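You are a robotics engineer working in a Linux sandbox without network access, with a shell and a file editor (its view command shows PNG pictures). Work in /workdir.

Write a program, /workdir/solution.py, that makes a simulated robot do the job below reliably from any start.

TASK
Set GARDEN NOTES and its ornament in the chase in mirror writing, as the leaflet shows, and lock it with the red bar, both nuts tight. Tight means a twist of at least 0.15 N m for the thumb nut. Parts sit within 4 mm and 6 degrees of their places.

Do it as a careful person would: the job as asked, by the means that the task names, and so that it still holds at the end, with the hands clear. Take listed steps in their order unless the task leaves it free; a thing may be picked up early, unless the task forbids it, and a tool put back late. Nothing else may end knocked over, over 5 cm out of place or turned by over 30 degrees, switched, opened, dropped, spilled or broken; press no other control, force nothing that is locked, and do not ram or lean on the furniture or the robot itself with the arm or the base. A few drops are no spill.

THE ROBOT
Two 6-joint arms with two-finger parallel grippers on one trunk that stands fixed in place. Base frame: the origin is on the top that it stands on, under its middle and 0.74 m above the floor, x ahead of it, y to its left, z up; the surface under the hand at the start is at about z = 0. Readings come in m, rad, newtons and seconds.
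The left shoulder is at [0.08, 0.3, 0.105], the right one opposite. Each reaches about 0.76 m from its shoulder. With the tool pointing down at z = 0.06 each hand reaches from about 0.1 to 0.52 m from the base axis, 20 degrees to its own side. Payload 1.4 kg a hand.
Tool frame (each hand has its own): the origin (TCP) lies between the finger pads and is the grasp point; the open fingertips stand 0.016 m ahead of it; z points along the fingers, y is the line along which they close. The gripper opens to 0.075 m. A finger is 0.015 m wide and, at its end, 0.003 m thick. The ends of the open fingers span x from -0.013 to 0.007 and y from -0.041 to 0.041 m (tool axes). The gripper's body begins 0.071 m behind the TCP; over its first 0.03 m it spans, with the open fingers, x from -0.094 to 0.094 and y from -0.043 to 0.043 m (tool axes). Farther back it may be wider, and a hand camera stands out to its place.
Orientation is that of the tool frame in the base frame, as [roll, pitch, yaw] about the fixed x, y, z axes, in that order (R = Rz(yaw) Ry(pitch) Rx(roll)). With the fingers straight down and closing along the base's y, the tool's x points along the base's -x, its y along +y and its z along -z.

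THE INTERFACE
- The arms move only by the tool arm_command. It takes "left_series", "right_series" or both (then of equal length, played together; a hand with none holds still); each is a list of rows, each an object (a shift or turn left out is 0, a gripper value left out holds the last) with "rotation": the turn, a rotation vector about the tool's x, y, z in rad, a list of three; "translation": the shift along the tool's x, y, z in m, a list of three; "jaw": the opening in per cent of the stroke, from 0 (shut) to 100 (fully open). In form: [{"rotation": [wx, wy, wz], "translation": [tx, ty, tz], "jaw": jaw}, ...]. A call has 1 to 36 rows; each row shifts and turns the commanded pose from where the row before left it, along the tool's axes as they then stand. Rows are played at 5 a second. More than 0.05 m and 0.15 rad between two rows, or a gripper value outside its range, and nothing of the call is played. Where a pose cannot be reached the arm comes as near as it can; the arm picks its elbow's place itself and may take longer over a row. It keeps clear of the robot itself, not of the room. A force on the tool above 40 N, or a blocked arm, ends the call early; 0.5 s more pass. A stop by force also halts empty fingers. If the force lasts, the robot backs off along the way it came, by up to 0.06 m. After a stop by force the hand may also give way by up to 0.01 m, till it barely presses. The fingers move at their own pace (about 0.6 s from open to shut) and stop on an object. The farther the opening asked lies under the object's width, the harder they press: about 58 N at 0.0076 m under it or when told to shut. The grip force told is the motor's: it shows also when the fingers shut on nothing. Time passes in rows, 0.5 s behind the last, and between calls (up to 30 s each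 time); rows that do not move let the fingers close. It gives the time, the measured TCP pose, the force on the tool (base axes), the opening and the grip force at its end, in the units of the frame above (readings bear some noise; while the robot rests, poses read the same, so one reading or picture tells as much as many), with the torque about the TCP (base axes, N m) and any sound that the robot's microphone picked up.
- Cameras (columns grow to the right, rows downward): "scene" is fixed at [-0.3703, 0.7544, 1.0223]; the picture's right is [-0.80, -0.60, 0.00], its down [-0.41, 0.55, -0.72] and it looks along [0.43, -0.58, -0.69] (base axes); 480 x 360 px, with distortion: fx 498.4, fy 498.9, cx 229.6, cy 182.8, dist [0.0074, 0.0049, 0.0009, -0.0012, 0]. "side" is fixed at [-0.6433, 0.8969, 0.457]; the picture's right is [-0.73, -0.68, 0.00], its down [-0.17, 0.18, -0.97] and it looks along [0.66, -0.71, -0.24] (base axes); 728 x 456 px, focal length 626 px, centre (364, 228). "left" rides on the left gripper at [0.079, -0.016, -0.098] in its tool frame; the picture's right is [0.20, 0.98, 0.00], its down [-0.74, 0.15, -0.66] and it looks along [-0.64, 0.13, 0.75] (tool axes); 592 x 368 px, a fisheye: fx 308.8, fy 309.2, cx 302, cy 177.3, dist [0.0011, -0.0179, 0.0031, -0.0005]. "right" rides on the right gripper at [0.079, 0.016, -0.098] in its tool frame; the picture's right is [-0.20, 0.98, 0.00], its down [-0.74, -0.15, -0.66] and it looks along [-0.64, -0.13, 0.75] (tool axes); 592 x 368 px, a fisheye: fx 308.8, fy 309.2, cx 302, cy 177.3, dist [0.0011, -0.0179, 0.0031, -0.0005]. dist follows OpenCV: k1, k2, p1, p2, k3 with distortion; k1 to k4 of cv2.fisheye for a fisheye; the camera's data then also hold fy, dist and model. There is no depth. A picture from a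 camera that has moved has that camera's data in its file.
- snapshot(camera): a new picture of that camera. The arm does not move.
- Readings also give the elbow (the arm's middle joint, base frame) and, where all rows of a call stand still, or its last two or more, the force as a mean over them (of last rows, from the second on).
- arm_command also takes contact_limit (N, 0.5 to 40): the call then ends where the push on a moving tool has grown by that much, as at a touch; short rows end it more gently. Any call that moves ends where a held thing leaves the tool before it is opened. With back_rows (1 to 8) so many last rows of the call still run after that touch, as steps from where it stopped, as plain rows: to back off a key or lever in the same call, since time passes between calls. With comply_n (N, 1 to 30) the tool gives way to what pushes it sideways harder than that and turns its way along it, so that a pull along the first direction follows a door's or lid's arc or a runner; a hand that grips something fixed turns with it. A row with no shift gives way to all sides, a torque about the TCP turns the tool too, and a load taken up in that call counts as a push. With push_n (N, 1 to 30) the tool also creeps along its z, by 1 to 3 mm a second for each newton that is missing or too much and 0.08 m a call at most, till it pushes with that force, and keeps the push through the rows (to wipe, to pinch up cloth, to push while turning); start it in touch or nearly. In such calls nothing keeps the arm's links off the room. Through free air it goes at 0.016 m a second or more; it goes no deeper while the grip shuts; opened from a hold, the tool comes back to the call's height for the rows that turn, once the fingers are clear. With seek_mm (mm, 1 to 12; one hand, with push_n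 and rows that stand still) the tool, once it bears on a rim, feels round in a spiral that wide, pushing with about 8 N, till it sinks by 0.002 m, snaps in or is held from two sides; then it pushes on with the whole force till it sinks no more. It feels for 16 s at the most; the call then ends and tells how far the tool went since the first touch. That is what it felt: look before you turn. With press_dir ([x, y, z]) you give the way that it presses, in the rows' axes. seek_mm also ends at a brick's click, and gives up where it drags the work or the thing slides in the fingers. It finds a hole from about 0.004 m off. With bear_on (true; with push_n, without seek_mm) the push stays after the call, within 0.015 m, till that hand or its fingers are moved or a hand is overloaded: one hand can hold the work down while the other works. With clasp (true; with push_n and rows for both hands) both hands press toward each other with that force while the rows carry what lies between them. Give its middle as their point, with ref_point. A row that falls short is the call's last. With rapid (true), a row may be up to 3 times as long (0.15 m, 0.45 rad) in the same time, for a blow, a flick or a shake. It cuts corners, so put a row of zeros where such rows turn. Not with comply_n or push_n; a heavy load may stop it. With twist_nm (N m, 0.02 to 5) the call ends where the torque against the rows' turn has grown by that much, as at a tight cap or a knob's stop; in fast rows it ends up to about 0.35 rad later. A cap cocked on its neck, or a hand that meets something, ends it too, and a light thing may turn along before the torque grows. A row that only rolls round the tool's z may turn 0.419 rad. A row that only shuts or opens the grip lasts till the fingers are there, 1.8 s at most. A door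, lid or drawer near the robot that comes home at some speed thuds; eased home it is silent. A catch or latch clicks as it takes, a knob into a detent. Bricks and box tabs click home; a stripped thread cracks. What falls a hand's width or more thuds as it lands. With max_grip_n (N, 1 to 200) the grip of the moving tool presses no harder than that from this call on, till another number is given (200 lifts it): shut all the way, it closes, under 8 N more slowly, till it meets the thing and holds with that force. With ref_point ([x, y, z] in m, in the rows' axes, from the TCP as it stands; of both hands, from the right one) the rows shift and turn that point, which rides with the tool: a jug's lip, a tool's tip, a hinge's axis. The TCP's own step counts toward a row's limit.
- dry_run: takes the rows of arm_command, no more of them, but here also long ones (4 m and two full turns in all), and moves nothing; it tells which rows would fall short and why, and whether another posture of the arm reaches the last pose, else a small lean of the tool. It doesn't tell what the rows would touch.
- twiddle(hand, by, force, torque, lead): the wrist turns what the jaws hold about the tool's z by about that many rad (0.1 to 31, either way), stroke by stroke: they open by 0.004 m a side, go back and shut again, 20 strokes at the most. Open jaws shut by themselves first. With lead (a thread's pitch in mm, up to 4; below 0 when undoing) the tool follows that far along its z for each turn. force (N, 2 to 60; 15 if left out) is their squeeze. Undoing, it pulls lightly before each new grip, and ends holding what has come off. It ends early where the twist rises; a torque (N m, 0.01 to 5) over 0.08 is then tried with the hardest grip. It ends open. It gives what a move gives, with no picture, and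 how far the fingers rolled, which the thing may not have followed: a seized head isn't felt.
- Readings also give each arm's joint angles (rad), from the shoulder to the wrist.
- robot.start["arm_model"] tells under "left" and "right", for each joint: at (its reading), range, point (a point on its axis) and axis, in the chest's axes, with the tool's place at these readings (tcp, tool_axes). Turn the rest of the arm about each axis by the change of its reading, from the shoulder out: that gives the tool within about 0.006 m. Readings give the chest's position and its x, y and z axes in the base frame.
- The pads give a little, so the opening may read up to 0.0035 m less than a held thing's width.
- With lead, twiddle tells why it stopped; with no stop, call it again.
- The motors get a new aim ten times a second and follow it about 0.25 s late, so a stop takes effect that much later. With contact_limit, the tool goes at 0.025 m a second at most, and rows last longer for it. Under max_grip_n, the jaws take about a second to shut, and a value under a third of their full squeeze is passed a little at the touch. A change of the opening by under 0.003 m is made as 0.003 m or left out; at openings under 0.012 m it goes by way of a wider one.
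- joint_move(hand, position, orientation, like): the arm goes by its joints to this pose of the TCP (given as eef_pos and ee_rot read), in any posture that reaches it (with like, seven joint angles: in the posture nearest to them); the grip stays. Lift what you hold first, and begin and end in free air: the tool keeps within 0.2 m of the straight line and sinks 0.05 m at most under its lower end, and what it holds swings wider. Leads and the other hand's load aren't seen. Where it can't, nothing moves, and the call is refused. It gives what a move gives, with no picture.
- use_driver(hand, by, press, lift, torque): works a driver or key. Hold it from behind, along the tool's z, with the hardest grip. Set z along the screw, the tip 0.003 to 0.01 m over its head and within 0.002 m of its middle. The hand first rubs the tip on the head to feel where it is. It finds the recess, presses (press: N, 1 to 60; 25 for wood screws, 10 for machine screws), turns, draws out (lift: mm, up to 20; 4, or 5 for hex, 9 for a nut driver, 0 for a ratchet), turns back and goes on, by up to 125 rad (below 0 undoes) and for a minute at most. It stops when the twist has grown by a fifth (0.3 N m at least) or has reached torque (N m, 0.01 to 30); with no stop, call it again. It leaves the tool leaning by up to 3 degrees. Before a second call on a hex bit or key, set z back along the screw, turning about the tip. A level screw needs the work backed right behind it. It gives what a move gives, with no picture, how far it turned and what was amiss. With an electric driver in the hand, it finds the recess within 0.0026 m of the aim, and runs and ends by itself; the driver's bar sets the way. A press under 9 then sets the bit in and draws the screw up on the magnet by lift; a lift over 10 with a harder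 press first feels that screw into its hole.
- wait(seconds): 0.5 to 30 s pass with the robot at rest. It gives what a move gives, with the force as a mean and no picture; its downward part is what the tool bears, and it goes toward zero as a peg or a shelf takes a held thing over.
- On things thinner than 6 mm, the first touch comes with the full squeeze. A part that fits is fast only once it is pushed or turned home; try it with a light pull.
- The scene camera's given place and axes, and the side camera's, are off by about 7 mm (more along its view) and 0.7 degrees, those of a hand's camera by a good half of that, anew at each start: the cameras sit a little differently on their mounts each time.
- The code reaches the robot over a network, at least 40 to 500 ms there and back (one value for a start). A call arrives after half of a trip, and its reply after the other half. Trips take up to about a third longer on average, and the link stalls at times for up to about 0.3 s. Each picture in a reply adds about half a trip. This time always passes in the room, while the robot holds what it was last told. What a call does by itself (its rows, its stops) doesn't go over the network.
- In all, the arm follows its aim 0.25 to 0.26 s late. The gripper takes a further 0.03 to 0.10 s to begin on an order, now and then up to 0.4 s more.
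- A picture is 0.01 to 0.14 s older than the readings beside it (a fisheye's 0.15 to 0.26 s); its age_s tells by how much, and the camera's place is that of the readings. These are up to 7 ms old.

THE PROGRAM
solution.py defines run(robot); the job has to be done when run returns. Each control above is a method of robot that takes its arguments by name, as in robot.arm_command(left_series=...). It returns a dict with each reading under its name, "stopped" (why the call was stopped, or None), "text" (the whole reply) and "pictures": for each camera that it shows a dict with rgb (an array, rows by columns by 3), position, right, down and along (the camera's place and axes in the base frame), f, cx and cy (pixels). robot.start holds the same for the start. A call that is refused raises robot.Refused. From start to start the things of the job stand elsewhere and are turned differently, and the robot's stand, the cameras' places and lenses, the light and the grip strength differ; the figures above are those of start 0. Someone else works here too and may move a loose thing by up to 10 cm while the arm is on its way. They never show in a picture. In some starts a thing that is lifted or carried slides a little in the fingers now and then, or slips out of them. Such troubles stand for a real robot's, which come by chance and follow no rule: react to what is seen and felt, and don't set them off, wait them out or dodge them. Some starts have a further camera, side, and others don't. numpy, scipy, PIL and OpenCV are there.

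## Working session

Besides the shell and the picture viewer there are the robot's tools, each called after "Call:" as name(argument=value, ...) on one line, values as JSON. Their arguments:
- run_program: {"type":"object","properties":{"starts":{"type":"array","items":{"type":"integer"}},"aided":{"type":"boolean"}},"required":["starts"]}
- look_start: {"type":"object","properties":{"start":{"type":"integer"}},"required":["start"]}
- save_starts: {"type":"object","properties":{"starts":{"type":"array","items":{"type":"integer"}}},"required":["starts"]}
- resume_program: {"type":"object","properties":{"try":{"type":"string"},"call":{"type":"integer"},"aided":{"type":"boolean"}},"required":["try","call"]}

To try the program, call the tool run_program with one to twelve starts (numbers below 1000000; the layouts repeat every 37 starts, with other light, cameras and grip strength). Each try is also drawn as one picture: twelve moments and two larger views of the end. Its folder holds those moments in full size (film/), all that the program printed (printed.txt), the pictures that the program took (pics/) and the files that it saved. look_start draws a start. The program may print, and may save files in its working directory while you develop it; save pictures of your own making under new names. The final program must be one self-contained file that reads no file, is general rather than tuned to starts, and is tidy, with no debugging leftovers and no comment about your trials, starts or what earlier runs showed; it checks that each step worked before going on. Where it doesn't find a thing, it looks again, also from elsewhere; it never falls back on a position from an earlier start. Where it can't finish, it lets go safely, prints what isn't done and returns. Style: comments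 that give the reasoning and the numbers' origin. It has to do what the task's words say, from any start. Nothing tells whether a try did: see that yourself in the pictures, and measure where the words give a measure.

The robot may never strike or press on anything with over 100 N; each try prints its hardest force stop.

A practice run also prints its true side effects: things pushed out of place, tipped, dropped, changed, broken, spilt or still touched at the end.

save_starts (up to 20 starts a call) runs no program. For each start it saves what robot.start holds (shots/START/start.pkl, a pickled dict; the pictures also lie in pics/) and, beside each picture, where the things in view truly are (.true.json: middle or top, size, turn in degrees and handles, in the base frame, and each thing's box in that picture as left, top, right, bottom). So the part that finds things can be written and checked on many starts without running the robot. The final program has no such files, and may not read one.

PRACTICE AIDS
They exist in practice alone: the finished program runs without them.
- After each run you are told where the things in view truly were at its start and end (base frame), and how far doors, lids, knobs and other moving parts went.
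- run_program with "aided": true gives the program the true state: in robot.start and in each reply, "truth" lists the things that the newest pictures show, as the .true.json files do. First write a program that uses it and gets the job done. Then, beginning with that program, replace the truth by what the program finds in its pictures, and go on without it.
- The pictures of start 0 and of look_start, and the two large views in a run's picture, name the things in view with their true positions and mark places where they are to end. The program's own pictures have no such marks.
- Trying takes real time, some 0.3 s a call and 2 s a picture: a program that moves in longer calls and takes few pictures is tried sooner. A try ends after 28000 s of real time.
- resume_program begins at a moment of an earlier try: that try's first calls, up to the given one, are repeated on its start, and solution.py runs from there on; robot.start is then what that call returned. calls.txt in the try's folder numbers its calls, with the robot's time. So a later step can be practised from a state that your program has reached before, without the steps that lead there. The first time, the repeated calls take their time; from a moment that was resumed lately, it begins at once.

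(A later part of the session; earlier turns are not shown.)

View /tmp/lay.png

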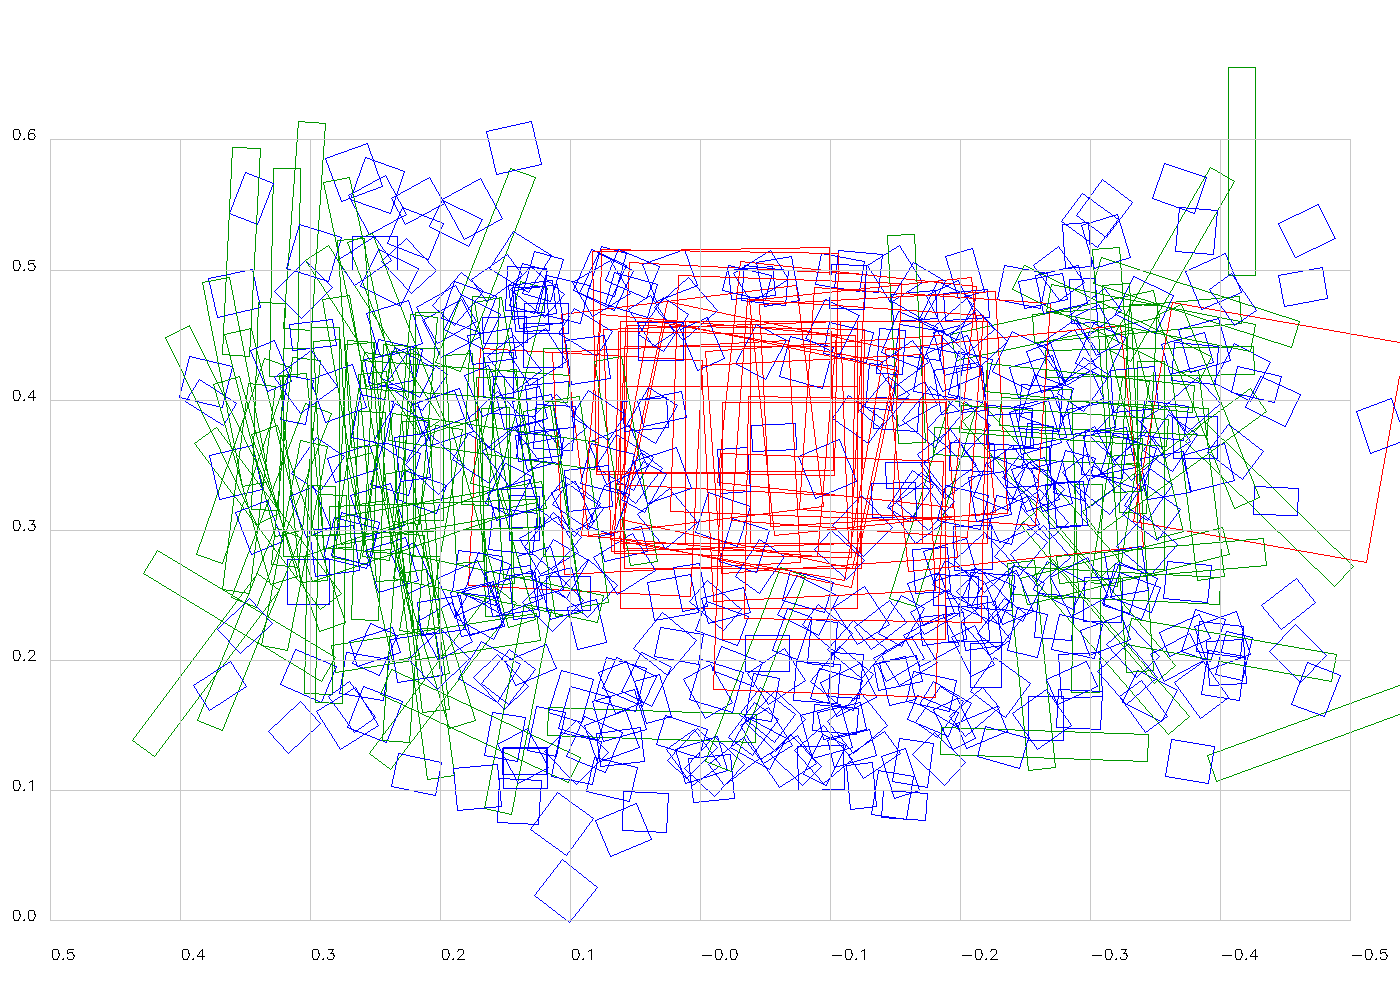

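View /tmp/m1.png

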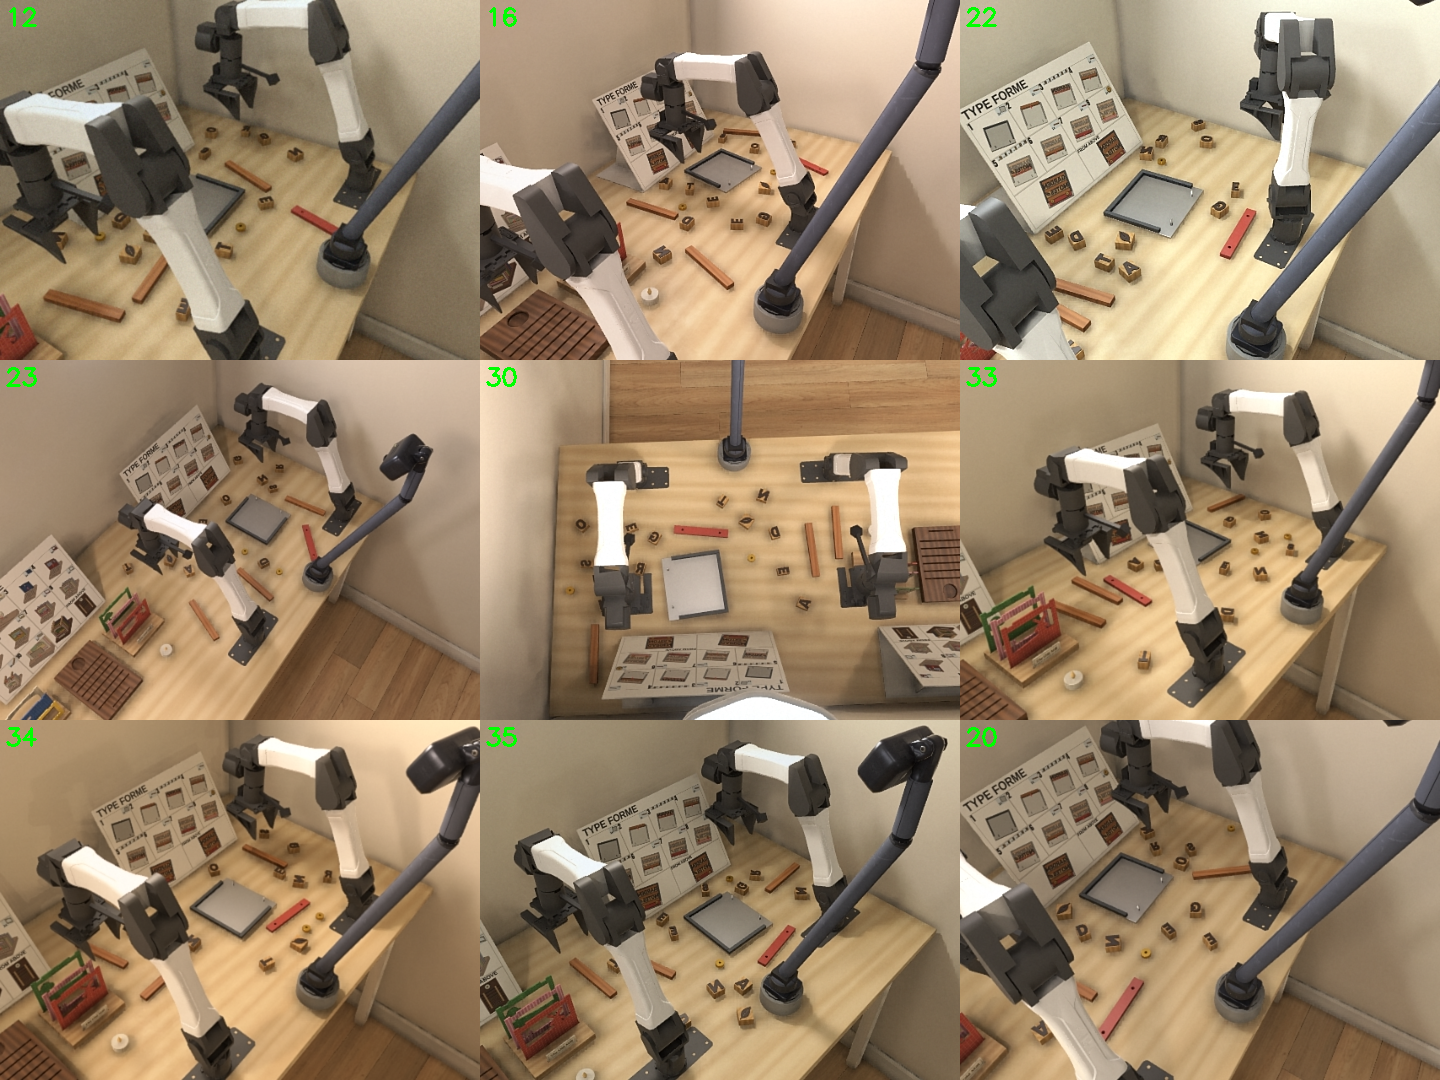

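```bash
mkdir -p /workdir/dev; cd /workdir
cat > solution.py <<'E'
import numpy as np, time, pickle, os, sys
from scipy.spatial.transform import Rotation as Rot
def pose(r,h): return np.array(r[h+'_eef_pos']),Rot.from_euler('xyz',r[h+'_ee_rot']).as_matrix()
DOWN=np.diag([-1.,1,-1])
def Rt(yaw=0,pitch=0): return Rot.from_euler('z',yaw,degrees=True).as_matrix()@Rot.from_euler('y',-pitch,degrees=True).as_matrix()@DOWN
def run(robot):
    print(os.getcwd(),sys.version,[a for a in dir(robot) if not a.startswith('_')])
    def jm(h,p,R):
        t=time.time()
        try:
            r=robot.joint_move(hand=h,position=list(map(float,p)),orientation=list(map(float,Rot.from_matrix(R).as_euler('xyz'))))
            print('jm',p,'->',r[h+'_eef_pos'],r[h+'_ee_rot'],r['time'],time.time()-t)
        except robot.Refused as e: print('refused',e); return
        return r
    def snap(c):
        t=time.time(); r=robot.snapshot(camera=c); print('snap',c,time.time()-t,r.get('time')); return r
    r=jm('right',[0.36,-0.25,0.2],Rt(0,0)); print(r['text'])
    t=time.time()
    r=robot.arm_command(right_series=[{'translation':[0,0,0]}]*2);print(r['text'],list(r['pictures']),time.time()-t)
    r=robot.arm_command(right_series=[{'translation':[0,0,0]}]*2);print(r['right_eef_pos'])
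    for k in range(6):
        r=robot.arm_command(right_series=[{'translation':[0,0.001,0]}]);print(r['right_eef_pos'],r['right_joint angles'],r['time'])
    for y in (-0.08,0.02):
        for x,z,p in ((0.47,0.10,25),(0.5,0.2,35),(0.40,0.18,25)):
            jm('right',[x,y,z],Rt(0,p)); r=snap('right')
    print(r['text'])
    for x,y,z,p in ((0.33,-0.03,0.12,-20),(0.30,-0.03,0.06,0),(0.36,-0.03,0.06,-20),(0.25,-0.1,0.06,-10),(0.18,0.0,0.06,0),(0.2,-0.22,0.06,-10)):
        jm('right',[x,y,z],Rt(0,p)); snap('right')
    jm('right',[0.3,-0.3,0.15],Rt())
    for y in (0.1,0.18):
        for x,z,p in ((0.47,0.10,25),(0.5,0.2,35)):
            jm('left',[x,y,z],Rt(0,p)); r=snap('left')
    print(robot.dry_run(left_series=[{'translation':[0.2,0,0]}])['text'])
E
```

```text
(no output)
```

Call:
run_program(starts=[0])

```text
start 0: the program crashed; ended at 0 s after 1 calls; force stops 0; side effects: none; picture: runs/004_start0/film.png
truly, at the start (base frame, m): type chase middle [0.375, -0.03, 0.013], turned -90.0 degrees; spacing stick middle [0.314, 0.156, 0.007], turned 1.0 degrees; letter g block middle [0.253, -0.224, 0.012], turned -4.0 degrees; letter a block middle [0.477, 0.105, 0.012], turned 167.0 degrees; letter r block middle [0.124, -0.184, 0.012], turned 136.0 degrees; letter d block middle [0.185, 0.041, 0.012], turned -117.0 degrees; letter e block middle [0.271, 0.222, 0.012], turned 113.0 degrees; letter n block middle [0.421, -0.417, 0.012], turned -118.0 degrees; spacing stick middle [0.332, 0.347, 0.007], turned 173.0 degrees; letter n block middle [0.118, -0.011, 0.012], turned 47.0 degrees; letter o block middle [0.497, -0.15, 0.012], turned -58.0 degrees; letter t block middle [0.423, 0.239, 0.012], turned -170.0 degrees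; letter e block middle [0.397, -0.163, 0.012], turned -150.0 degrees; letter s block middle [0.123, -0.074, 0.012], turned -45.0 degrees; leaf block middle [0.242, -0.083, 0.012], turned 63.0 degrees; spacing stick middle [0.457, -0.273, 0.007], turned -78.0 degrees
truly, at the end (base frame, m): type chase middle [0.375, -0.03, 0.013], turned -90.0 degrees; spacing stick middle [0.314, 0.156, 0.007], turned 1.0 degrees; letter g block middle [0.253, -0.224, 0.012], turned -4.0 degrees; letter a block middle [0.477, 0.105, 0.012], turned 167.0 degrees; letter r block middle [0.124, -0.184, 0.012], turned 136.0 degrees; letter d block middle [0.185, 0.041, 0.012], turned -117.0 degrees; letter e block middle [0.271, 0.222, 0.012], turned 113.0 degrees; letter n block middle [0.421, -0.417, 0.012], turned -118.0 degrees; spacing stick middle [0.332, 0.347, 0.007], turned 173.0 degrees; letter n block middle [0.118, -0.011, 0.012], turned 47.0 degrees; letter o block middle [0.497, -0.15, 0.012], turned -58.0 degrees; letter t block middle [0.423, 0.239, 0.012], turned -170.0 degrees; letter e block middle [0.397, -0.163, 0.012], turned -150.0 degrees; letter s block middle [0.123, -0.074, 0.012], turned -45.0 degrees; leaf block middle [0.242, -0.083, 0.012], turned 63.0 degrees; spacing stick middle [0.457, -0.273, 0.007], turned -78.0 degrees
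/workdir/runs/004_start0 3.13.15 (main, Aug  5 2026, 12:25:43) [GCC 15.3.0] ['Refused', 'start']
refused it found no way there; nothing moved
Traceback (most recent call last):
  File "solution.py", line 17, in run
    r=jm('right',[0.36,-0.25,0.2],Rt(0,0)); print(r['text'])
                                                  ~^^^^^^^^
TypeError: 'NoneType' object is not subscriptable
```

```bash
cd /workdir; cat > dev/kin0.py <<'E'
import numpy as np
from scipy.spatial.transform import Rotation as Rot
def rotv(v): return Rot.from_rotvec(v).as_matrix()
class Arm0:
    def __init__(s,start,h):
        m=start['arm_model'][h]; k=[0,1,3,4,5,6]
        s.at=np.array(m['at'])[k]; s.rng=np.array(m['range'])[k]
        s.pt=np.array(m['point'])[k]+start['chest position']; s.ax=np.array(m['axis'])[k]; s.ax/=np.linalg.norm(s.ax,axis=1)[:,None]
        s.tcp=np.array(m['tcp'])+start['chest position']; s.R=np.array(m['tool_axes']).T
    def fk(s,q,jac=False):
        R=np.eye(3);t=np.zeros(3);A=[];P=[]
        for i in range(6):
            A.append(R@s.ax[i]);P.append(R@s.pt[i]+t)
            Ri=rotv(s.ax[i]*(q[i]-s.at[i])); t=t+R@(s.pt[i]-Ri@s.pt[i]); R=R@Ri
        p=R@s.tcp+t
        if jac:
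            A=np.array(A);P=np.array(P); return p,R@s.R,np.vstack([np.cross(A,p-P).T,A.T]),P
        return p,R@s.R
E
python3 - <<'E'
import pickle,sys,numpy as np
sys.path.insert(0,'dev')
from kin0 import *
np.set_printoptions(precision=5,suppress=True)
for i in (0,5,22):
  s=pickle.load(open(f'shots/{i}/start.pkl','rb'))
  for h in ('left','right'):
    a=Arm0(s,h)
    p,R,J,P=a.fk([0,0,np.pi/2,np.pi/2,np.pi/2,0],True)
    print(i,h,p,R.ravel());print(P.ravel());print(J[3:].T.ravel())
E
```

```text
0 left [0.28103 0.29983 0.18871] [-0.99997 -0.00001 -0.00007  0.00005  0.99997 -0.00006 -0.      -0.00009
 -0.99996]
[0.06    0.2999  0.0641  0.08    0.29989 0.105   0.08    0.29987 0.36904
 0.32503 0.29987 0.42899 0.36447 0.29984 0.355   0.32501 0.29984 0.31969]
[ 0.       0.      -1.       0.00004  1.       0.       0.00004  1.
 -0.       0.00004  1.      -0.       1.      -0.00004 -0.       0.00007
  0.00006  1.     ]
0 right [ 0.28103 -0.30007  0.18873] [-0.99998  0.00004 -0.00005 -0.00002  0.99996  0.00011  0.00009  0.00013
 -0.99996]
[ 0.06    -0.3001   0.0641   0.08    -0.30007  0.105    0.08003 -0.30008
  0.36902  0.32501 -0.3001   0.42904  0.36454 -0.30005  0.35498  0.32502
 -0.30004  0.31974]
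[ 0.       0.       1.      -0.00003  1.       0.      -0.00003  1.
  0.      -0.00003  1.      -0.      -1.      -0.00003  0.00007 -0.00005
  0.00011 -1.     ]
5 left [0.28087 0.30001 0.18863] [-0.99997  0.00021  0.00002  0.00018  0.99998 -0.00001  0.00001 -0.00004
 -0.99997]
[0.0599  0.3     0.064   0.0799  0.29999 0.1049  0.07991 0.29998 0.3689
 0.32489 0.29998 0.42899 0.3644  0.29996 0.35497 0.32492 0.29999 0.31969]
[ 0.       0.      -1.       0.00014  1.       0.       0.00014  1.
 -0.       0.00014  1.      -0.       1.      -0.00014 -0.00002 -0.00002
  0.00001  1.     ]
5 right [ 0.28092 -0.29999  0.18865] [-1.00005 -0.00003 -0.00007 -0.00002  0.99998 -0.00002 -0.00001 -0.
 -1.00003]
[ 0.0599  -0.3      0.064    0.0799  -0.29999  0.1049   0.07993 -0.3
  0.36892  0.32488 -0.29994  0.42893  0.36438 -0.30002  0.35488  0.32493
 -0.30002  0.31962]
[ 0.       0.       1.      -0.00006  1.       0.      -0.00006  1.
 -0.      -0.00006  1.      -0.      -1.      -0.00006  0.      -0.00007
 -0.00002 -1.     ]
22 left [0.28086 0.30007 0.18875] [-0.99995  0.00012  0.0001   0.00017  0.99998 -0.00005 -0.00007 -0.0001
 -0.99995]
[0.0598  0.3001  0.0641  0.0798  0.30008 0.105   0.0798  0.30006 0.36899
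 0.32482 0.30011 0.42904 0.36433 0.30008 0.35503 0.32485 0.30012 0.31974]
[ 0.       0.      -1.       0.00011  1.       0.       0.00011  1.
  0.       0.00011  1.       0.       1.      -0.00011  0.00006 -0.0001
  0.00005  1.     ]
22 right [ 0.28078 -0.29994  0.18873] [-1.00002 -0.00003  0.00018  0.00001  0.99995  0.00003 -0.0001  -0.00005
 -0.99998]
[ 0.0598  -0.2999   0.0641   0.07976 -0.29989  0.105    0.07978 -0.29991
  0.36907  0.32473 -0.29986  0.42909  0.36432 -0.29993  0.35504  0.32477
 -0.29993  0.31978]
[ 0.       0.       1.       0.00003  1.       0.       0.00003  1.
  0.       0.00003  1.       0.      -1.       0.00003 -0.0002   0.00018
  0.00003 -1.     ]
```

```bash
cd /workdir
cat > dev/k.py <<'E'
import numpy as np, time, pickle, os, sys
from scipy.spatial.transform import Rotation as Rot
DOWN=np.diag([-1.,1,-1])
def Rx(a): c,s=np.cos(a),np.sin(a); return np.array([[1,0,0],[0,c,-s],[0,s,c]])
def Ry(a): c,s=np.cos(a),np.sin(a); return np.array([[c,0,s],[0,1,0],[-s,0,c]])
def Rz(a): c,s=np.cos(a),np.sin(a); return np.array([[c,-s,0],[s,c,0],[0,0,1]])
BASE={'left':np.array([.06,.3,.105]),'right':np.array([.06,-.3,.105])}
LO=np.array([-2.58,-1.535,.035,-1.535,-1.535,-2.059]);HI=np.array([2.58,2.059,3.054,1.535,1.535,2.059])
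TCP=np.array([.044,0,.1663]);L1=.264;L2=np.hypot(.245,.06);A2=np.arctan2(.06,.245)
def fk(h,q):
    a,b,c,d,e,f=q
    w=np.array([.02+L1*np.sin(b)+L2*np.sin(b+c-A2),0,L1*np.cos(b)+L2*np.cos(b+c-A2)])
    Y=Ry(b+c+d-np.pi); R=Rz(a)@Y@Rx(-e)@Rz(-f)@DOWN
    return BASE[h]+Rz(a)@(w-Y[:,2]*.074)+R@TCP,R
def ik(h,p,R):
    w=p-R@TCP-BASE[h]; a=np.arctan2(w[1],w[0]); M=Rz(-a)@R@DOWN
    t=np.arctan2(M[0,2],M[2,2]); e=np.arcsin(M[1,2]); f=-np.arctan2(M[1,0],M[1,1])
    r=np.hypot(w[0],w[1])-.02+.074*np.sin(t); z=w[2]+.074*np.cos(t)
    cs=(r*r+z*z-L1*L1-L2*L2)/(2*L1*L2)
    if abs(cs)>1: return None
    g=np.arccos(cs); b=np.arctan2(r,z)-np.arctan2(L2*np.sin(g),L1+L2*np.cos(g)); c=g+A2
    return np.array([a,b,c,t+np.pi-b-c,e,f])
def ok(q,m=0.02): return q is not None and np.all(q>LO+m) and np.all(q<HI-m)
def joints(r,h):
    j=r[h+'_joint angles']; s=1 if h=='right' else -1
    return np.array([s*j[0],j[1],j[3],j[4],s*(j[5]-np.pi/2),s*j[6]])
def pose(r,h): return np.array(r[h+'_eef_pos']),Rot.from_euler('xyz',r[h+'_ee_rot']).as_matrix()
def Rt(yaw=0,pitch=0): return Rz(np.radians(yaw))@Ry(-np.radians(pitch))@DOWN
E
cat dev/k.py > solution.py; cat >> solution.py <<'E'
def run(robot):
    np.set_printoptions(precision=4,suppress=True)
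    def jm(h,p,R):
        t=time.time(); q=ik(h,np.array(p),R)
        if not ok(q): print('no ik',p,q); return
        try:
            r=robot.joint_move(hand=h,position=list(map(float,p)),orientation=list(map(float,Rot.from_matrix(R).as_euler('xyz'))))
            print('jm',p,'->',r[h+'_eef_pos'],joints(r,h)-q,r['time'],round(time.time()-t,2))
        except robot.Refused as e: print('refused',p,q,e); return
        return r
    def snap(c):
        t=time.time(); r=robot.snapshot(camera=c); print('snap',c,round(time.time()-t,2),r.get('time')); return r
    r=jm('right',[0.34,-0.25,0.14],Rt(0,0)); print(r['text'])
    t=time.time()
    r=robot.arm_command(right_series=[{'translation':[0,0,0]}]*2);print(r['text'],list(r['pictures']),time.time()-t)
    r=robot.arm_command(right_series=[{'translation':[0,0,0]}]*2);print(r['right_eef_pos'])
    for k in range(10):
        r=robot.arm_command(right_series=[{'translation':[0,0.001,0]}]);print(r['right_eef_pos'],r['right_joint angles'],r['time'])
    for y in (-0.08,0.02):
        for x,z,p in ((0.47,0.10,25),(0.5,0.2,35),(0.40,0.18,25)):
            if jm('right',[x,y,z],Rt(0,p)): r=snap('right')
    print(r['text'])
    for x,y,z,p in ((0.33,-0.05,0.10,-10),(0.30,-0.03,0.06,0),(0.33,-0.05,0.06,-20),(0.25,-0.1,0.06,-10),(0.18,0.0,0.06,0),(0.2,-0.22,0.06,-10)):
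        if jm('right',[x,y,z],Rt(0,p)): snap('right')
    jm('right',[0.3,-0.3,0.15],Rt())
    for y in (0.1,0.18):
        for x,z,p in ((0.47,0.10,25),(0.5,0.2,35)):
            if jm('left',[x,y,z],Rt(0,p)): r=snap('left')
    print(robot.dry_run(left_series=[{'translation':[0.2,0,0]}])['text'])
E
python3 - <<'E'
import pickle,sys,numpy as np
sys.path.insert(0,'dev')
from k import *
np.set_printoptions(precision=4,suppress=True)
for i in (0,22,8):
  s=pickle.load(open(f'shots/{i}/start.pkl','rb'))
  for h in ('left','right'):
    q=joints(s,h);p,R=pose(s,h);print(fk(h,q)[0]-p,ik(h,p,R)-q)
E
```

```text
[ 0.     -0.0002  0.0002] [ 0.0005  0.0023 -0.0022  0.0024 -0.0003  0.0009]
[-0.0002 -0.0004 -0.    ] [ 0.0008  0.0006 -0.0011  0.     -0.0007  0.0004]
[ 0.0001  0.0004 -0.0002] [-0.0014  0.0001 -0.0009  0.0013 -0.0003  0.001 ]
[-0.0003  0.0001  0.0001] [ 0.0002  0.0009 -0.0006 -0.0004 -0.0009 -0.0002]
[-0.0005  0.0001 -0.0002] [ 0.0003  0.0003 -0.0013 -0.0009  0.0002 -0.0002]
[ 0.0003 -0.0002 -0.0002] [ 0.0002 -0.0015  0.0011 -0.0001 -0.0007 -0.0002]
```

Call:
run_program(starts=[0])

```text
start 0: the program ran to its end; ended at 31 s after 39 calls; force stops 0; side effects: none; picture: runs/005_start0/film.png
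truly, at the start (base frame, m): type chase middle [0.375, -0.03, 0.013], turned -90.0 degrees; spacing stick middle [0.314, 0.156, 0.007], turned 1.0 degrees; letter g block middle [0.253, -0.224, 0.012], turned -4.0 degrees; letter a block middle [0.477, 0.105, 0.012], turned 167.0 degrees; letter r block middle [0.124, -0.184, 0.012], turned 136.0 degrees; letter d block middle [0.185, 0.041, 0.012], turned -117.0 degrees; letter e block middle [0.271, 0.222, 0.012], turned 113.0 degrees; letter n block middle [0.421, -0.417, 0.012], turned -118.0 degrees; spacing stick middle [0.332, 0.347, 0.007], turned 173.0 degrees; letter n block middle [0.118, -0.011, 0.012], turned 47.0 degrees; letter o block middle [0.497, -0.15, 0.012], turned -58.0 degrees; letter t block middle [0.423, 0.239, 0.012], turned -170.0 degrees; letter e block middle [0.397, -0.163, 0.012], turned -150.0 degrees; letter s block middle [0.123, -0.074, 0.012], turned -45.0 degrees; leaf block middle [0.242, -0.083, 0.012], turned 63.0 degrees; spacing stick middle [0.457, -0.273, 0.007], turned -78.0 degrees
truly, at the end (base frame, m): type chase middle [0.375, -0.03, 0.013], turned -90.0 degrees; spacing stick middle [0.314, 0.156, 0.007], turned 1.0 degrees; letter g block middle [0.253, -0.224, 0.012], turned -4.0 degrees; letter a block middle [0.477, 0.105, 0.012], turned 167.0 degrees; letter r block middle [0.124, -0.184, 0.012], turned 136.0 degrees; letter d block middle [0.185, 0.041, 0.012], turned -117.0 degrees; letter e block middle [0.271, 0.222, 0.012], turned 113.0 degrees; letter n block middle [0.421, -0.417, 0.012], turned -118.0 degrees; spacing stick middle [0.332, 0.347, 0.007], turned 173.0 degrees; letter n block middle [0.118, -0.011, 0.012], turned 47.0 degrees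; letter o block middle [0.497, -0.15, 0.012], turned -58.0 degrees; letter t block middle [0.423, 0.239, 0.012], turned -170.0 degrees; letter e block middle [0.397, -0.163, 0.012], turned -150.0 degrees; letter s block middle [0.123, -0.074, 0.012], turned -45.0 degrees; leaf block middle [0.242, -0.083, 0.012], turned 63.0 degrees; spacing stick middle [0.457, -0.273, 0.007], turned -78.0 degrees
1.566, 0.155] 5.8
[0.339, -0.2462, 0.1398] [0.164, 0.22, 0.0, 1.524, 1.405, 1.566, 0.157] 6.7
[0.3387, -0.2455, 0.1397] [0.166, 0.22, 0.0, 1.524, 1.405, 1.566, 0.161] 7.6
[0.3387, -0.2442, 0.1394] [0.169, 0.22, 0.0, 1.524, 1.405, 1.566, 0.164] 8.5
[0.3387, -0.2442, 0.1394] [0.169, 0.22, 0.0, 1.524, 1.405, 1.566, 0.164] 9.4
[0.3387, -0.2424, 0.1397] [0.175, 0.22, 0.0, 1.524, 1.405, 1.566, 0.169] 10.3
[0.3382, -0.2412, 0.1399] [0.18, 0.22, 0.0, 1.524, 1.405, 1.566, 0.173] 11.2
[0.3381, -0.2398, 0.1397] [0.183, 0.22, 0.0, 1.522, 1.405, 1.566, 0.176] 12.1
jm [0.47, -0.08, 0.1] -> [0.4615, -0.0816, 0.0989] [-0.0013 -0.0023 -0.0001  0.0333 -0.0263 -0.0267] 13.2 0.56
snap right 1.15 None
jm [0.5, -0.08, 0.2] -> [0.5048, -0.0748, 0.2044] [ 0.001  -0.0028 -0.0022 -0.0277 -0.0079  0.0138] 14.6 0.95
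snap right 0.97 None
jm [0.4, -0.08, 0.18] -> [0.4014, -0.0818, 0.1786] [-0.0018  0.0057 -0.003   0.001   0.0059 -0.0152] 16.0 0.62
snap right 3.36 None
jm [0.47, 0.02, 0.1] -> [0.4713, 0.0231, 0.1009] [-0.0004 -0.005   0.0086 -0.0186 -0.0127 -0.0114] 17.6 1.03
snap right 0.89 None
no ik [0.5, 0.02, 0.2] None
no ik [0.4, 0.02, 0.18] [0.8019 0.766  0.5289 1.5331 0.3086 0.7528]
taken
no ik [0.33, -0.05, 0.1] [ 0.6309  0.6632  1.0829  1.5369 -0.1026  0.6237]
jm [0.3, -0.03, 0.06] -> [0.2998, -0.0339, 0.0601] [-0.0011  0.0061 -0.0084  0.0187  0.0142 -0.0151] 19.3 0.78
snap right 0.95 None
no ik [0.33, -0.05, 0.06] [ 0.5964  0.8279  1.0287  1.5775 -0.1933  0.5679]
jm [0.25, -0.1, 0.06] -> [0.252, -0.1013, 0.0588] [-0.0006  0.0014 -0.0005 -0.0027  0.0187  0.0188] 20.7 0.57
snap right 0.97 None
jm [0.18, 0.0, 0.06] -> [0.1768, -0.004, 0.0592] [-0.0045  0.0039  0.0035  0.0111 -0.0188 -0.0375] 22.1 0.82
snap right 1.11 None
jm [0.2, -0.22, 0.06] -> [0.2023, -0.22, 0.0597] [ 0.0025  0.0015 -0.0042 -0.0044  0.0155  0.0355] 23.8 0.72
snap right 0.97 None
jm [0.3, -0.3, 0.15] -> [0.3058, -0.2969, 0.1489] [ 0.002  -0.0011  0.0019 -0.0274 -0.0068  0.028 ] 25.2 0.64
jm [0.47, 0.1, 0.1] -> [0.4621, 0.1012, 0.1003] [ 0.0019 -0.0028 -0.0036  0.0331  0.0271  0.0315] 26.4 0.8
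snap left 1.16 None
jm [0.5, 0.1, 0.2] -> [0.504, 0.0949, 0.2032] [-0.0012 -0.0055  0.0075 -0.0337  0.0098 -0.0146] 27.8 0.72
snap left 1.1 None
jm [0.47, 0.18, 0.1] -> [0.4646, 0.1834, 0.0971] [-0.0008  0.007  -0.0042  0.03   -0.0175 -0.018 ] 29.4 0.83
snap left 1.05 None
jm [0.5, 0.18, 0.2] -> [0.5049, 0.1763, 0.1993] [ 0.0004  0.0004  0.0119 -0.0322  0.0131 -0.0093] 30.8 0.85
snap left 0.91 None
every row is in reach
```

```bash
cd /workdir/runs/005_start0; ls . pics film; head -c 2600 printed.txt; python3 - <<'E'
import cv2,numpy as np,glob
fs=sorted(glob.glob('pics/*.png'))
ims=[cv2.imread(f) for f in fs if 'scene' not in f and 'side' not in f and '000_' not in f]
ims=[cv2.rotate(i,cv2.ROTATE_180) for i in ims]
print(len(ims))
cv2.imwrite('/tmp/m1.png',np.vstack([np.hstack(ims[r*3:r*3+3]) for r in range(4)]))
E
```

```text
.:
calls.txt
film
film.png
pics
printed.txt
solution.py

film:
00_0s.png
01_6s.png
02_6s.png
03_11s.png
04_11s.png
05_16s.png
06_16s.png
07_22s.png
08_22s.png
09_28s.png
10_28s.png
11_31s.png

pics:
000_left.json
000_left.png
000_right.json
000_right.png
000_scene.json
000_scene.png
000_side.json
000_side.png
017_right.json
017_right.png
019_right.json
019_right.png
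021_right.json
021_right.png
024_right.json
024_right.png
026_right.json
026_right.png
028_right.json
028_right.png
031_right.json
031_right.png
033_right.json
033_right.png
036_left.json
036_left.png
039_left.json
039_left.png
041_left.json
041_left.png
043_left.json
043_left.png
jm [0.34, -0.25, 0.14] -> [0.3372, -0.2503, 0.1401] [-0.0011  0.0055 -0.0036  0.0155 -0.0068 -0.0151] 1.0 0.68
time: 1.0
left_eef_pos: [0.3995, 0.2967, 0.1295]
left_ee_rot: [-3.133, 0.007, -3.133]
left_contact_force: [0.9, -1.0, 0.7]
left_moment: [-0.03, 0.02, -0.01]
left_gripper_width: 0.0751
left_grasp_force: 0.0
left_joint angles: [0.005, 0.431, 0.0, 1.279, 1.422, 1.564, 0.014]
left_elbow: [0.1899, 0.2991, 0.345]
right_eef_pos: [0.3372, -0.2503, 0.1401]
right_ee_rot: [3.138, -0.018, -3.126]
right_contact_force: [1.2, 0.8, 0.6]
right_moment: [0.0, -0.02, 0.08]
right_gripper_width: 0.0751
right_grasp_force: 0.1
right_joint angles: [0.152, 0.22, 0.0, 1.524, 1.415, 1.564, 0.138]
right_elbow: [0.1369, -0.288, 0.363]
chest position: [-0.0, -0.0001, 0.105]
chest axes: [[1.0, 0.0, 0.0], [0.0, 1.0, 0.0], [0.0, 0.0, 1.0]]
time: 2.1
left_eef_pos: [0.3995, 0.2967, 0.1294]
left_ee_rot: [-3.133, 0.007, -3.133]
left_contact_force: [0.8, -0.7, -0.3]
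left_mean force: [0.45, -0.04, 0.0]
left_moment: [0.02, -0.02, 0.03]
left_gripper_width: 0.0751
left_grasp_force: 0.1
left_joint angles: [0.005, 0.431, 0.0, 1.279, 1.422, 1.564, 0.014]
left_elbow: [0.1899, 0.2991, 0.345]
right_eef_pos: [0.3389, -0.2495, 0.1391]
right_ee_rot: [3.138, -0.011, -3.135]
right_contact_force: [2.5, 0.1, 0.5]
right_mean force: [2.42, 0.59, 1.2]
right_moment: [0.0, -0.03, 0.04]
right_gripper_width: 0.0751
right_grasp_force: 0.0
right_joint angles: [0.154, 0.22, 0.0, 1.527, 1.405, 1.566, 0.147]
right_elbow: [0.1369, -0.288, 0.363]
right joints allow a turn about the tool's z of: [1.92, -2.269]
chest position: [-0.0, -0.0001, 0.105]
chest axes: [[1.0, 0.0, 0.0], [0.0, 1.0, 0.0], [0.0, 0.0, 1.0]] [] 0.6766147613525391
[0.3389, -0.2495, 0.1391]
[0.3388, -0.2495, 0.1391] [0.154, 0.22, 0.0, 1.527, 1.405, 1.566, 0.147] 4.0
[0.3384, -0.2484, 0.1393] [0.157, 0.22, 0.0, 1.527, 1.407, 1.566, 0.152] 4.9
[0.3385, -0.2468, 0.1395] [0.162, 0.22, 0.0, 1.525, 1.407, 1.566, 0.155] 5.8
[0.339, -0.2462, 0.1398] [0.164, 0.22, 0.0, 1.524, 1.405, 1.566, 0.157] 6.7
[0.3387, -0.2455, 0.1397] [0.166, 0.22, 0.0, 1.524, 1.405, 1.566, 0.161] 7.6
[0.3387, -0.2442, 0.1394] [0.169, 0.22, 0.0, 1.524, 1.405, 1.566, 0.164] 8.5
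[0.3387, -0.2442, 0.1394] [0.169, 0.22, 0.0, 1.524, 1.405, 1.566, 0.164] 9.4
[0.3387, -0.2424, 0.1397] [0.175, 0.22, 0.0, 1.524, 1.405, 1.566, 0.169] 10.3
[0.3382, -0.2412, 0.1399] [0.18, 0.22, 0.0, 1.524, 1.405, 1.566, 0.173] 11.2
[0.3381, -0.2398, 0.1397] [0.183, 0.22, 0.0, 1.522, 1.405, 1.566, 0.176] 12.1
jm [0.47, -0.08, 0.1] -> [0.4615, -0.0816, 0.0989] [-0.0013 -0.0023 -0.0001  0.0333 -0.0263 -0.0267] 112
```

View /tmp/m1.png

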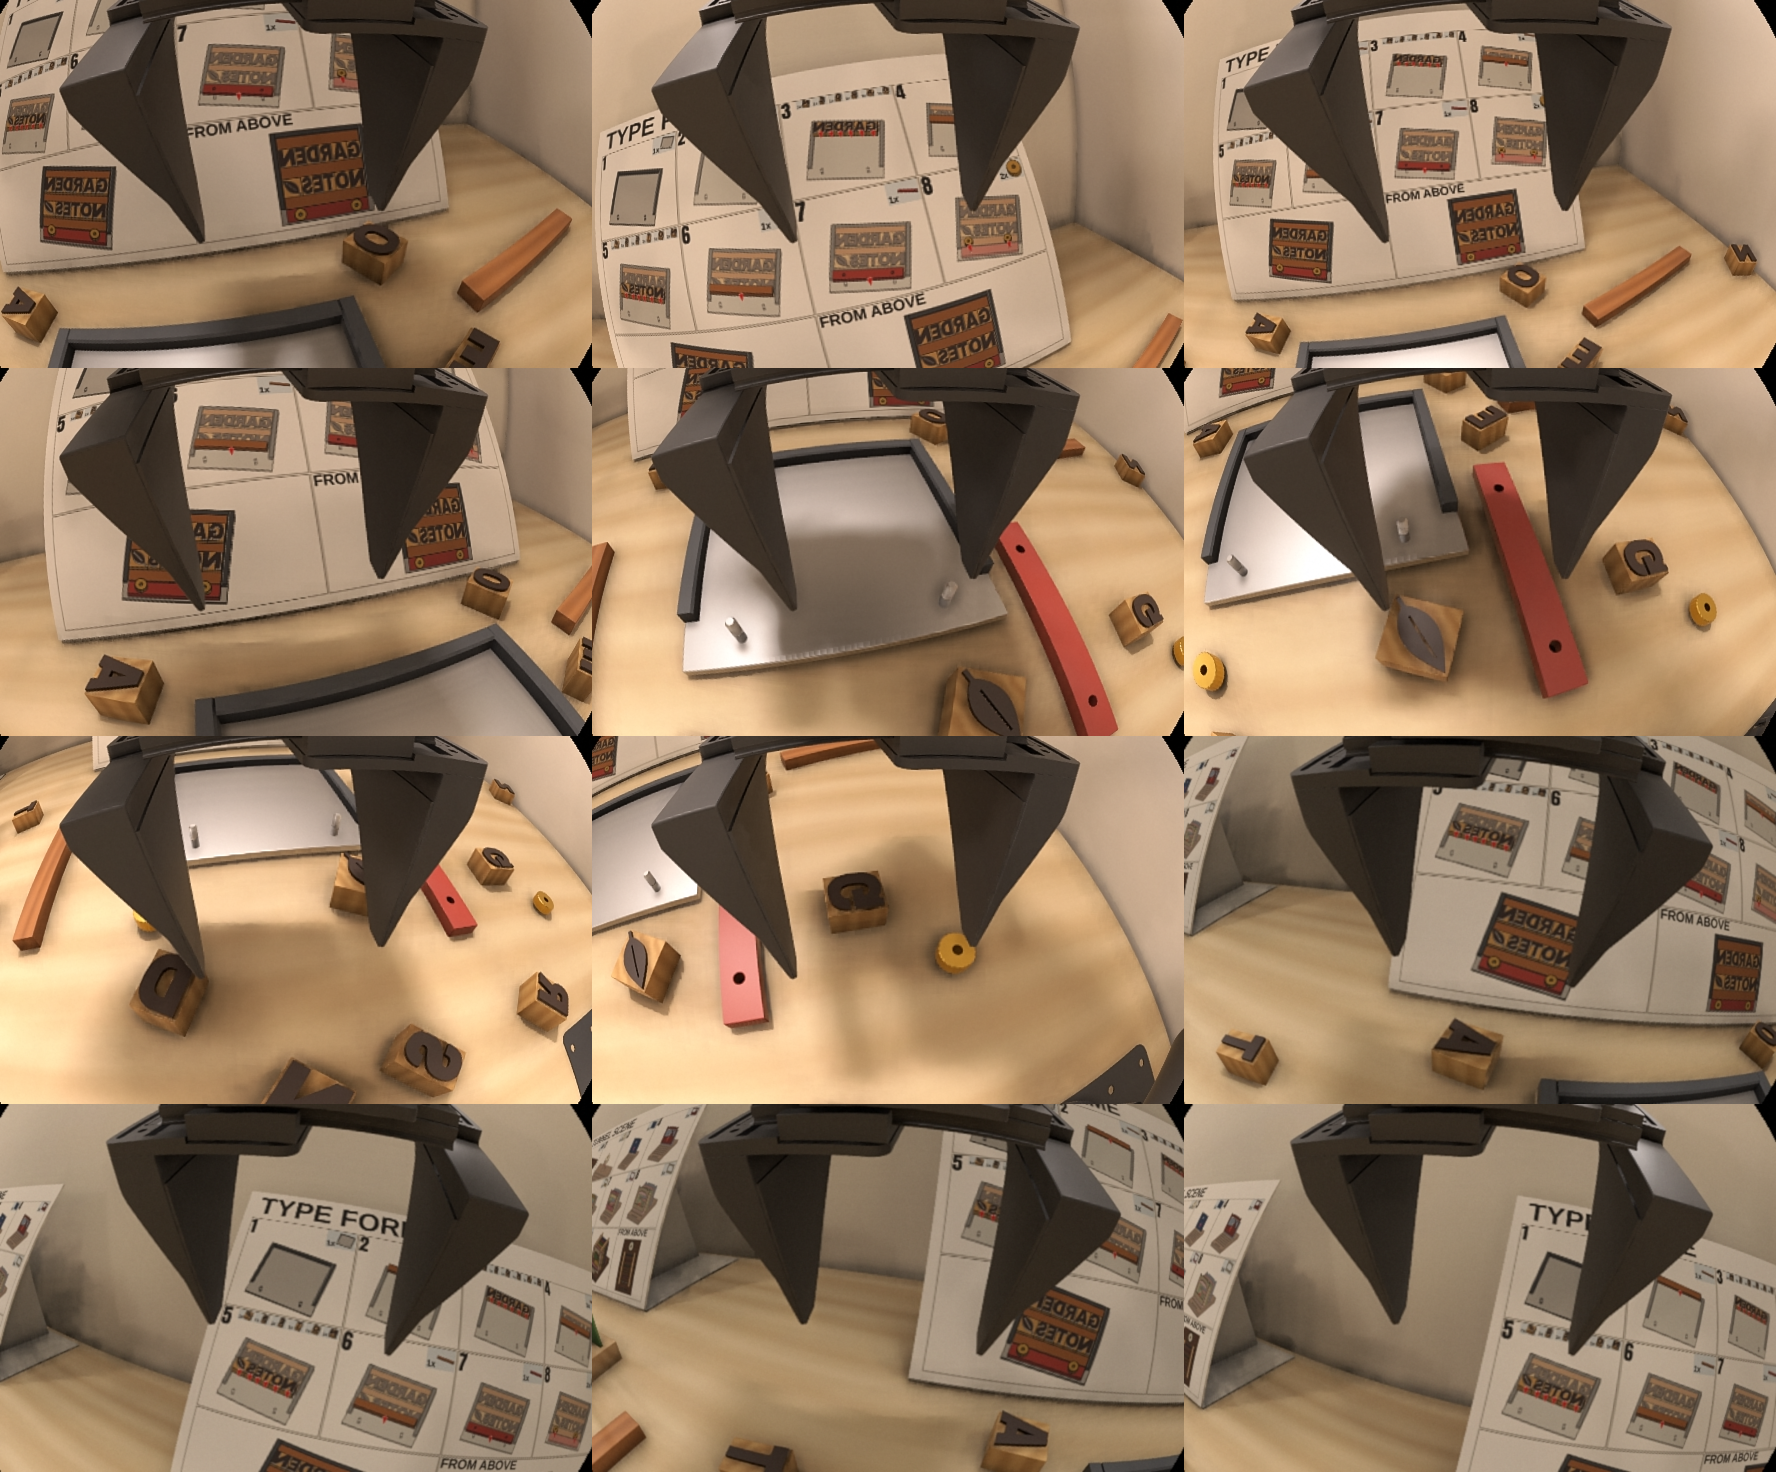

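```bash
cd /workdir; cat dev/k.py > solution.py; cat >> solution.py <<'E'
def run(robot):
    np.set_printoptions(precision=4,suppress=True)
    def jm(h,p,R):
        t=time.time(); q=ik(h,np.array(p),R)
        if not ok(q): print('no ik',p,q); return
        try:
            r=robot.joint_move(hand=h,position=list(map(float,p)),orientation=list(map(float,Rot.from_matrix(R).as_euler('xyz'))))
        except robot.Refused as e: print('refused',p,q,e); return
        return r
    def snap(c): return robot.snapshot(camera=c)
    for p,yaw,pt in (([0.535,-0.075,0.06],0,28),([0.53,-0.05,0.05],10,25),([0.565,-0.04,0.135],10,40),([0.565,-0.11,0.135],10,40),([0.59,-0.04,0.21],10,50),([0.59,-0.11,0.21],10,50)):
        if jm('right',p,Rt(yaw,pt)): snap('right')
    jm('right',[0.3,-0.3,0.15],Rt())
    for p,yaw,pt in (([0.535,0.1,0.06],0,28),([0.565,0.13,0.135],-10,40),([0.565,0.05,0.135],-10,40),([0.59,0.13,0.21],-10,50),([0.59,0.05,0.21],-10,50),([0.59,0.0,0.2],-10,50)):
        if jm('left',p,Rt(yaw,pt)): snap('left')
E
```

```text
(no output)
```

Call:
run_program(starts=[0])

```text
start 0: the program ran to its end; ended at 17 s after 23 calls; force stops 0; side effects: none; picture: runs/006_start0/film.png
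truly, at the start (base frame, m): type chase middle [0.375, -0.03, 0.013], turned -90.0 degrees; spacing stick middle [0.314, 0.156, 0.007], turned 1.0 degrees; letter g block middle [0.253, -0.224, 0.012], turned -4.0 degrees; letter a block middle [0.477, 0.105, 0.012], turned 167.0 degrees; letter r block middle [0.124, -0.184, 0.012], turned 136.0 degrees; letter d block middle [0.185, 0.041, 0.012], turned -117.0 degrees; letter e block middle [0.271, 0.222, 0.012], turned 113.0 degrees; letter n block middle [0.421, -0.417, 0.012], turned -118.0 degrees; spacing stick middle [0.332, 0.347, 0.007], turned 173.0 degrees; letter n block middle [0.118, -0.011, 0.012], turned 47.0 degrees; letter o block middle [0.497, -0.15, 0.012], turned -58.0 degrees; letter t block middle [0.423, 0.239, 0.012], turned -170.0 degrees; letter e block middle [0.397, -0.163, 0.012], turned -150.0 degrees; letter s block middle [0.123, -0.074, 0.012], turned -45.0 degrees; leaf block middle [0.242, -0.083, 0.012], turned 63.0 degrees; spacing stick middle [0.457, -0.273, 0.007], turned -78.0 degrees
truly, at the end (base frame, m): type chase middle [0.375, -0.03, 0.013], turned -90.0 degrees; spacing stick middle [0.314, 0.156, 0.007], turned 1.0 degrees; letter g block middle [0.253, -0.224, 0.012], turned -4.0 degrees; letter a block middle [0.477, 0.105, 0.012], turned 167.0 degrees; letter r block middle [0.124, -0.184, 0.012], turned 136.0 degrees; letter d block middle [0.185, 0.041, 0.012], turned -117.0 degrees; letter e block middle [0.271, 0.222, 0.012], turned 113.0 degrees; letter n block middle [0.421, -0.417, 0.012], turned -118.0 degrees; spacing stick middle [0.332, 0.347, 0.007], turned 173.0 degrees; letter n block middle [0.118, -0.011, 0.012], turned 47.0 degrees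; letter o block middle [0.497, -0.15, 0.012], turned -58.0 degrees; letter t block middle [0.423, 0.239, 0.012], turned -170.0 degrees; letter e block middle [0.397, -0.163, 0.012], turned -150.0 degrees; letter s block middle [0.123, -0.074, 0.012], turned -45.0 degrees; leaf block middle [0.242, -0.083, 0.012], turned 63.0 degrees; spacing stick middle [0.457, -0.273, 0.007], turned -78.0 degrees
no ik [0.59, 0.0, 0.2] None
```

```bash
cd /workdir/runs/006_start0; python3 - <<'E'
import cv2,numpy as np,glob
fs=sorted(glob.glob('pics/*.png'))
ims=[cv2.imread(f) for f in fs if 'scene' not in f and 'side' not in f and '000_' not in f]
ims=[cv2.resize(cv2.rotate(i,cv2.ROTATE_180)[:300,130:430],None,fx=1.6,fy=1.6,interpolation=cv2.INTER_CUBIC) for i in ims]
ims.append(ims[0]*0)
cv2.imwrite('/tmp/m1.png',np.vstack([np.hstack(ims[r*4:r*4+4]) for r in range(3)]))
E
```

```text
(no output)
```

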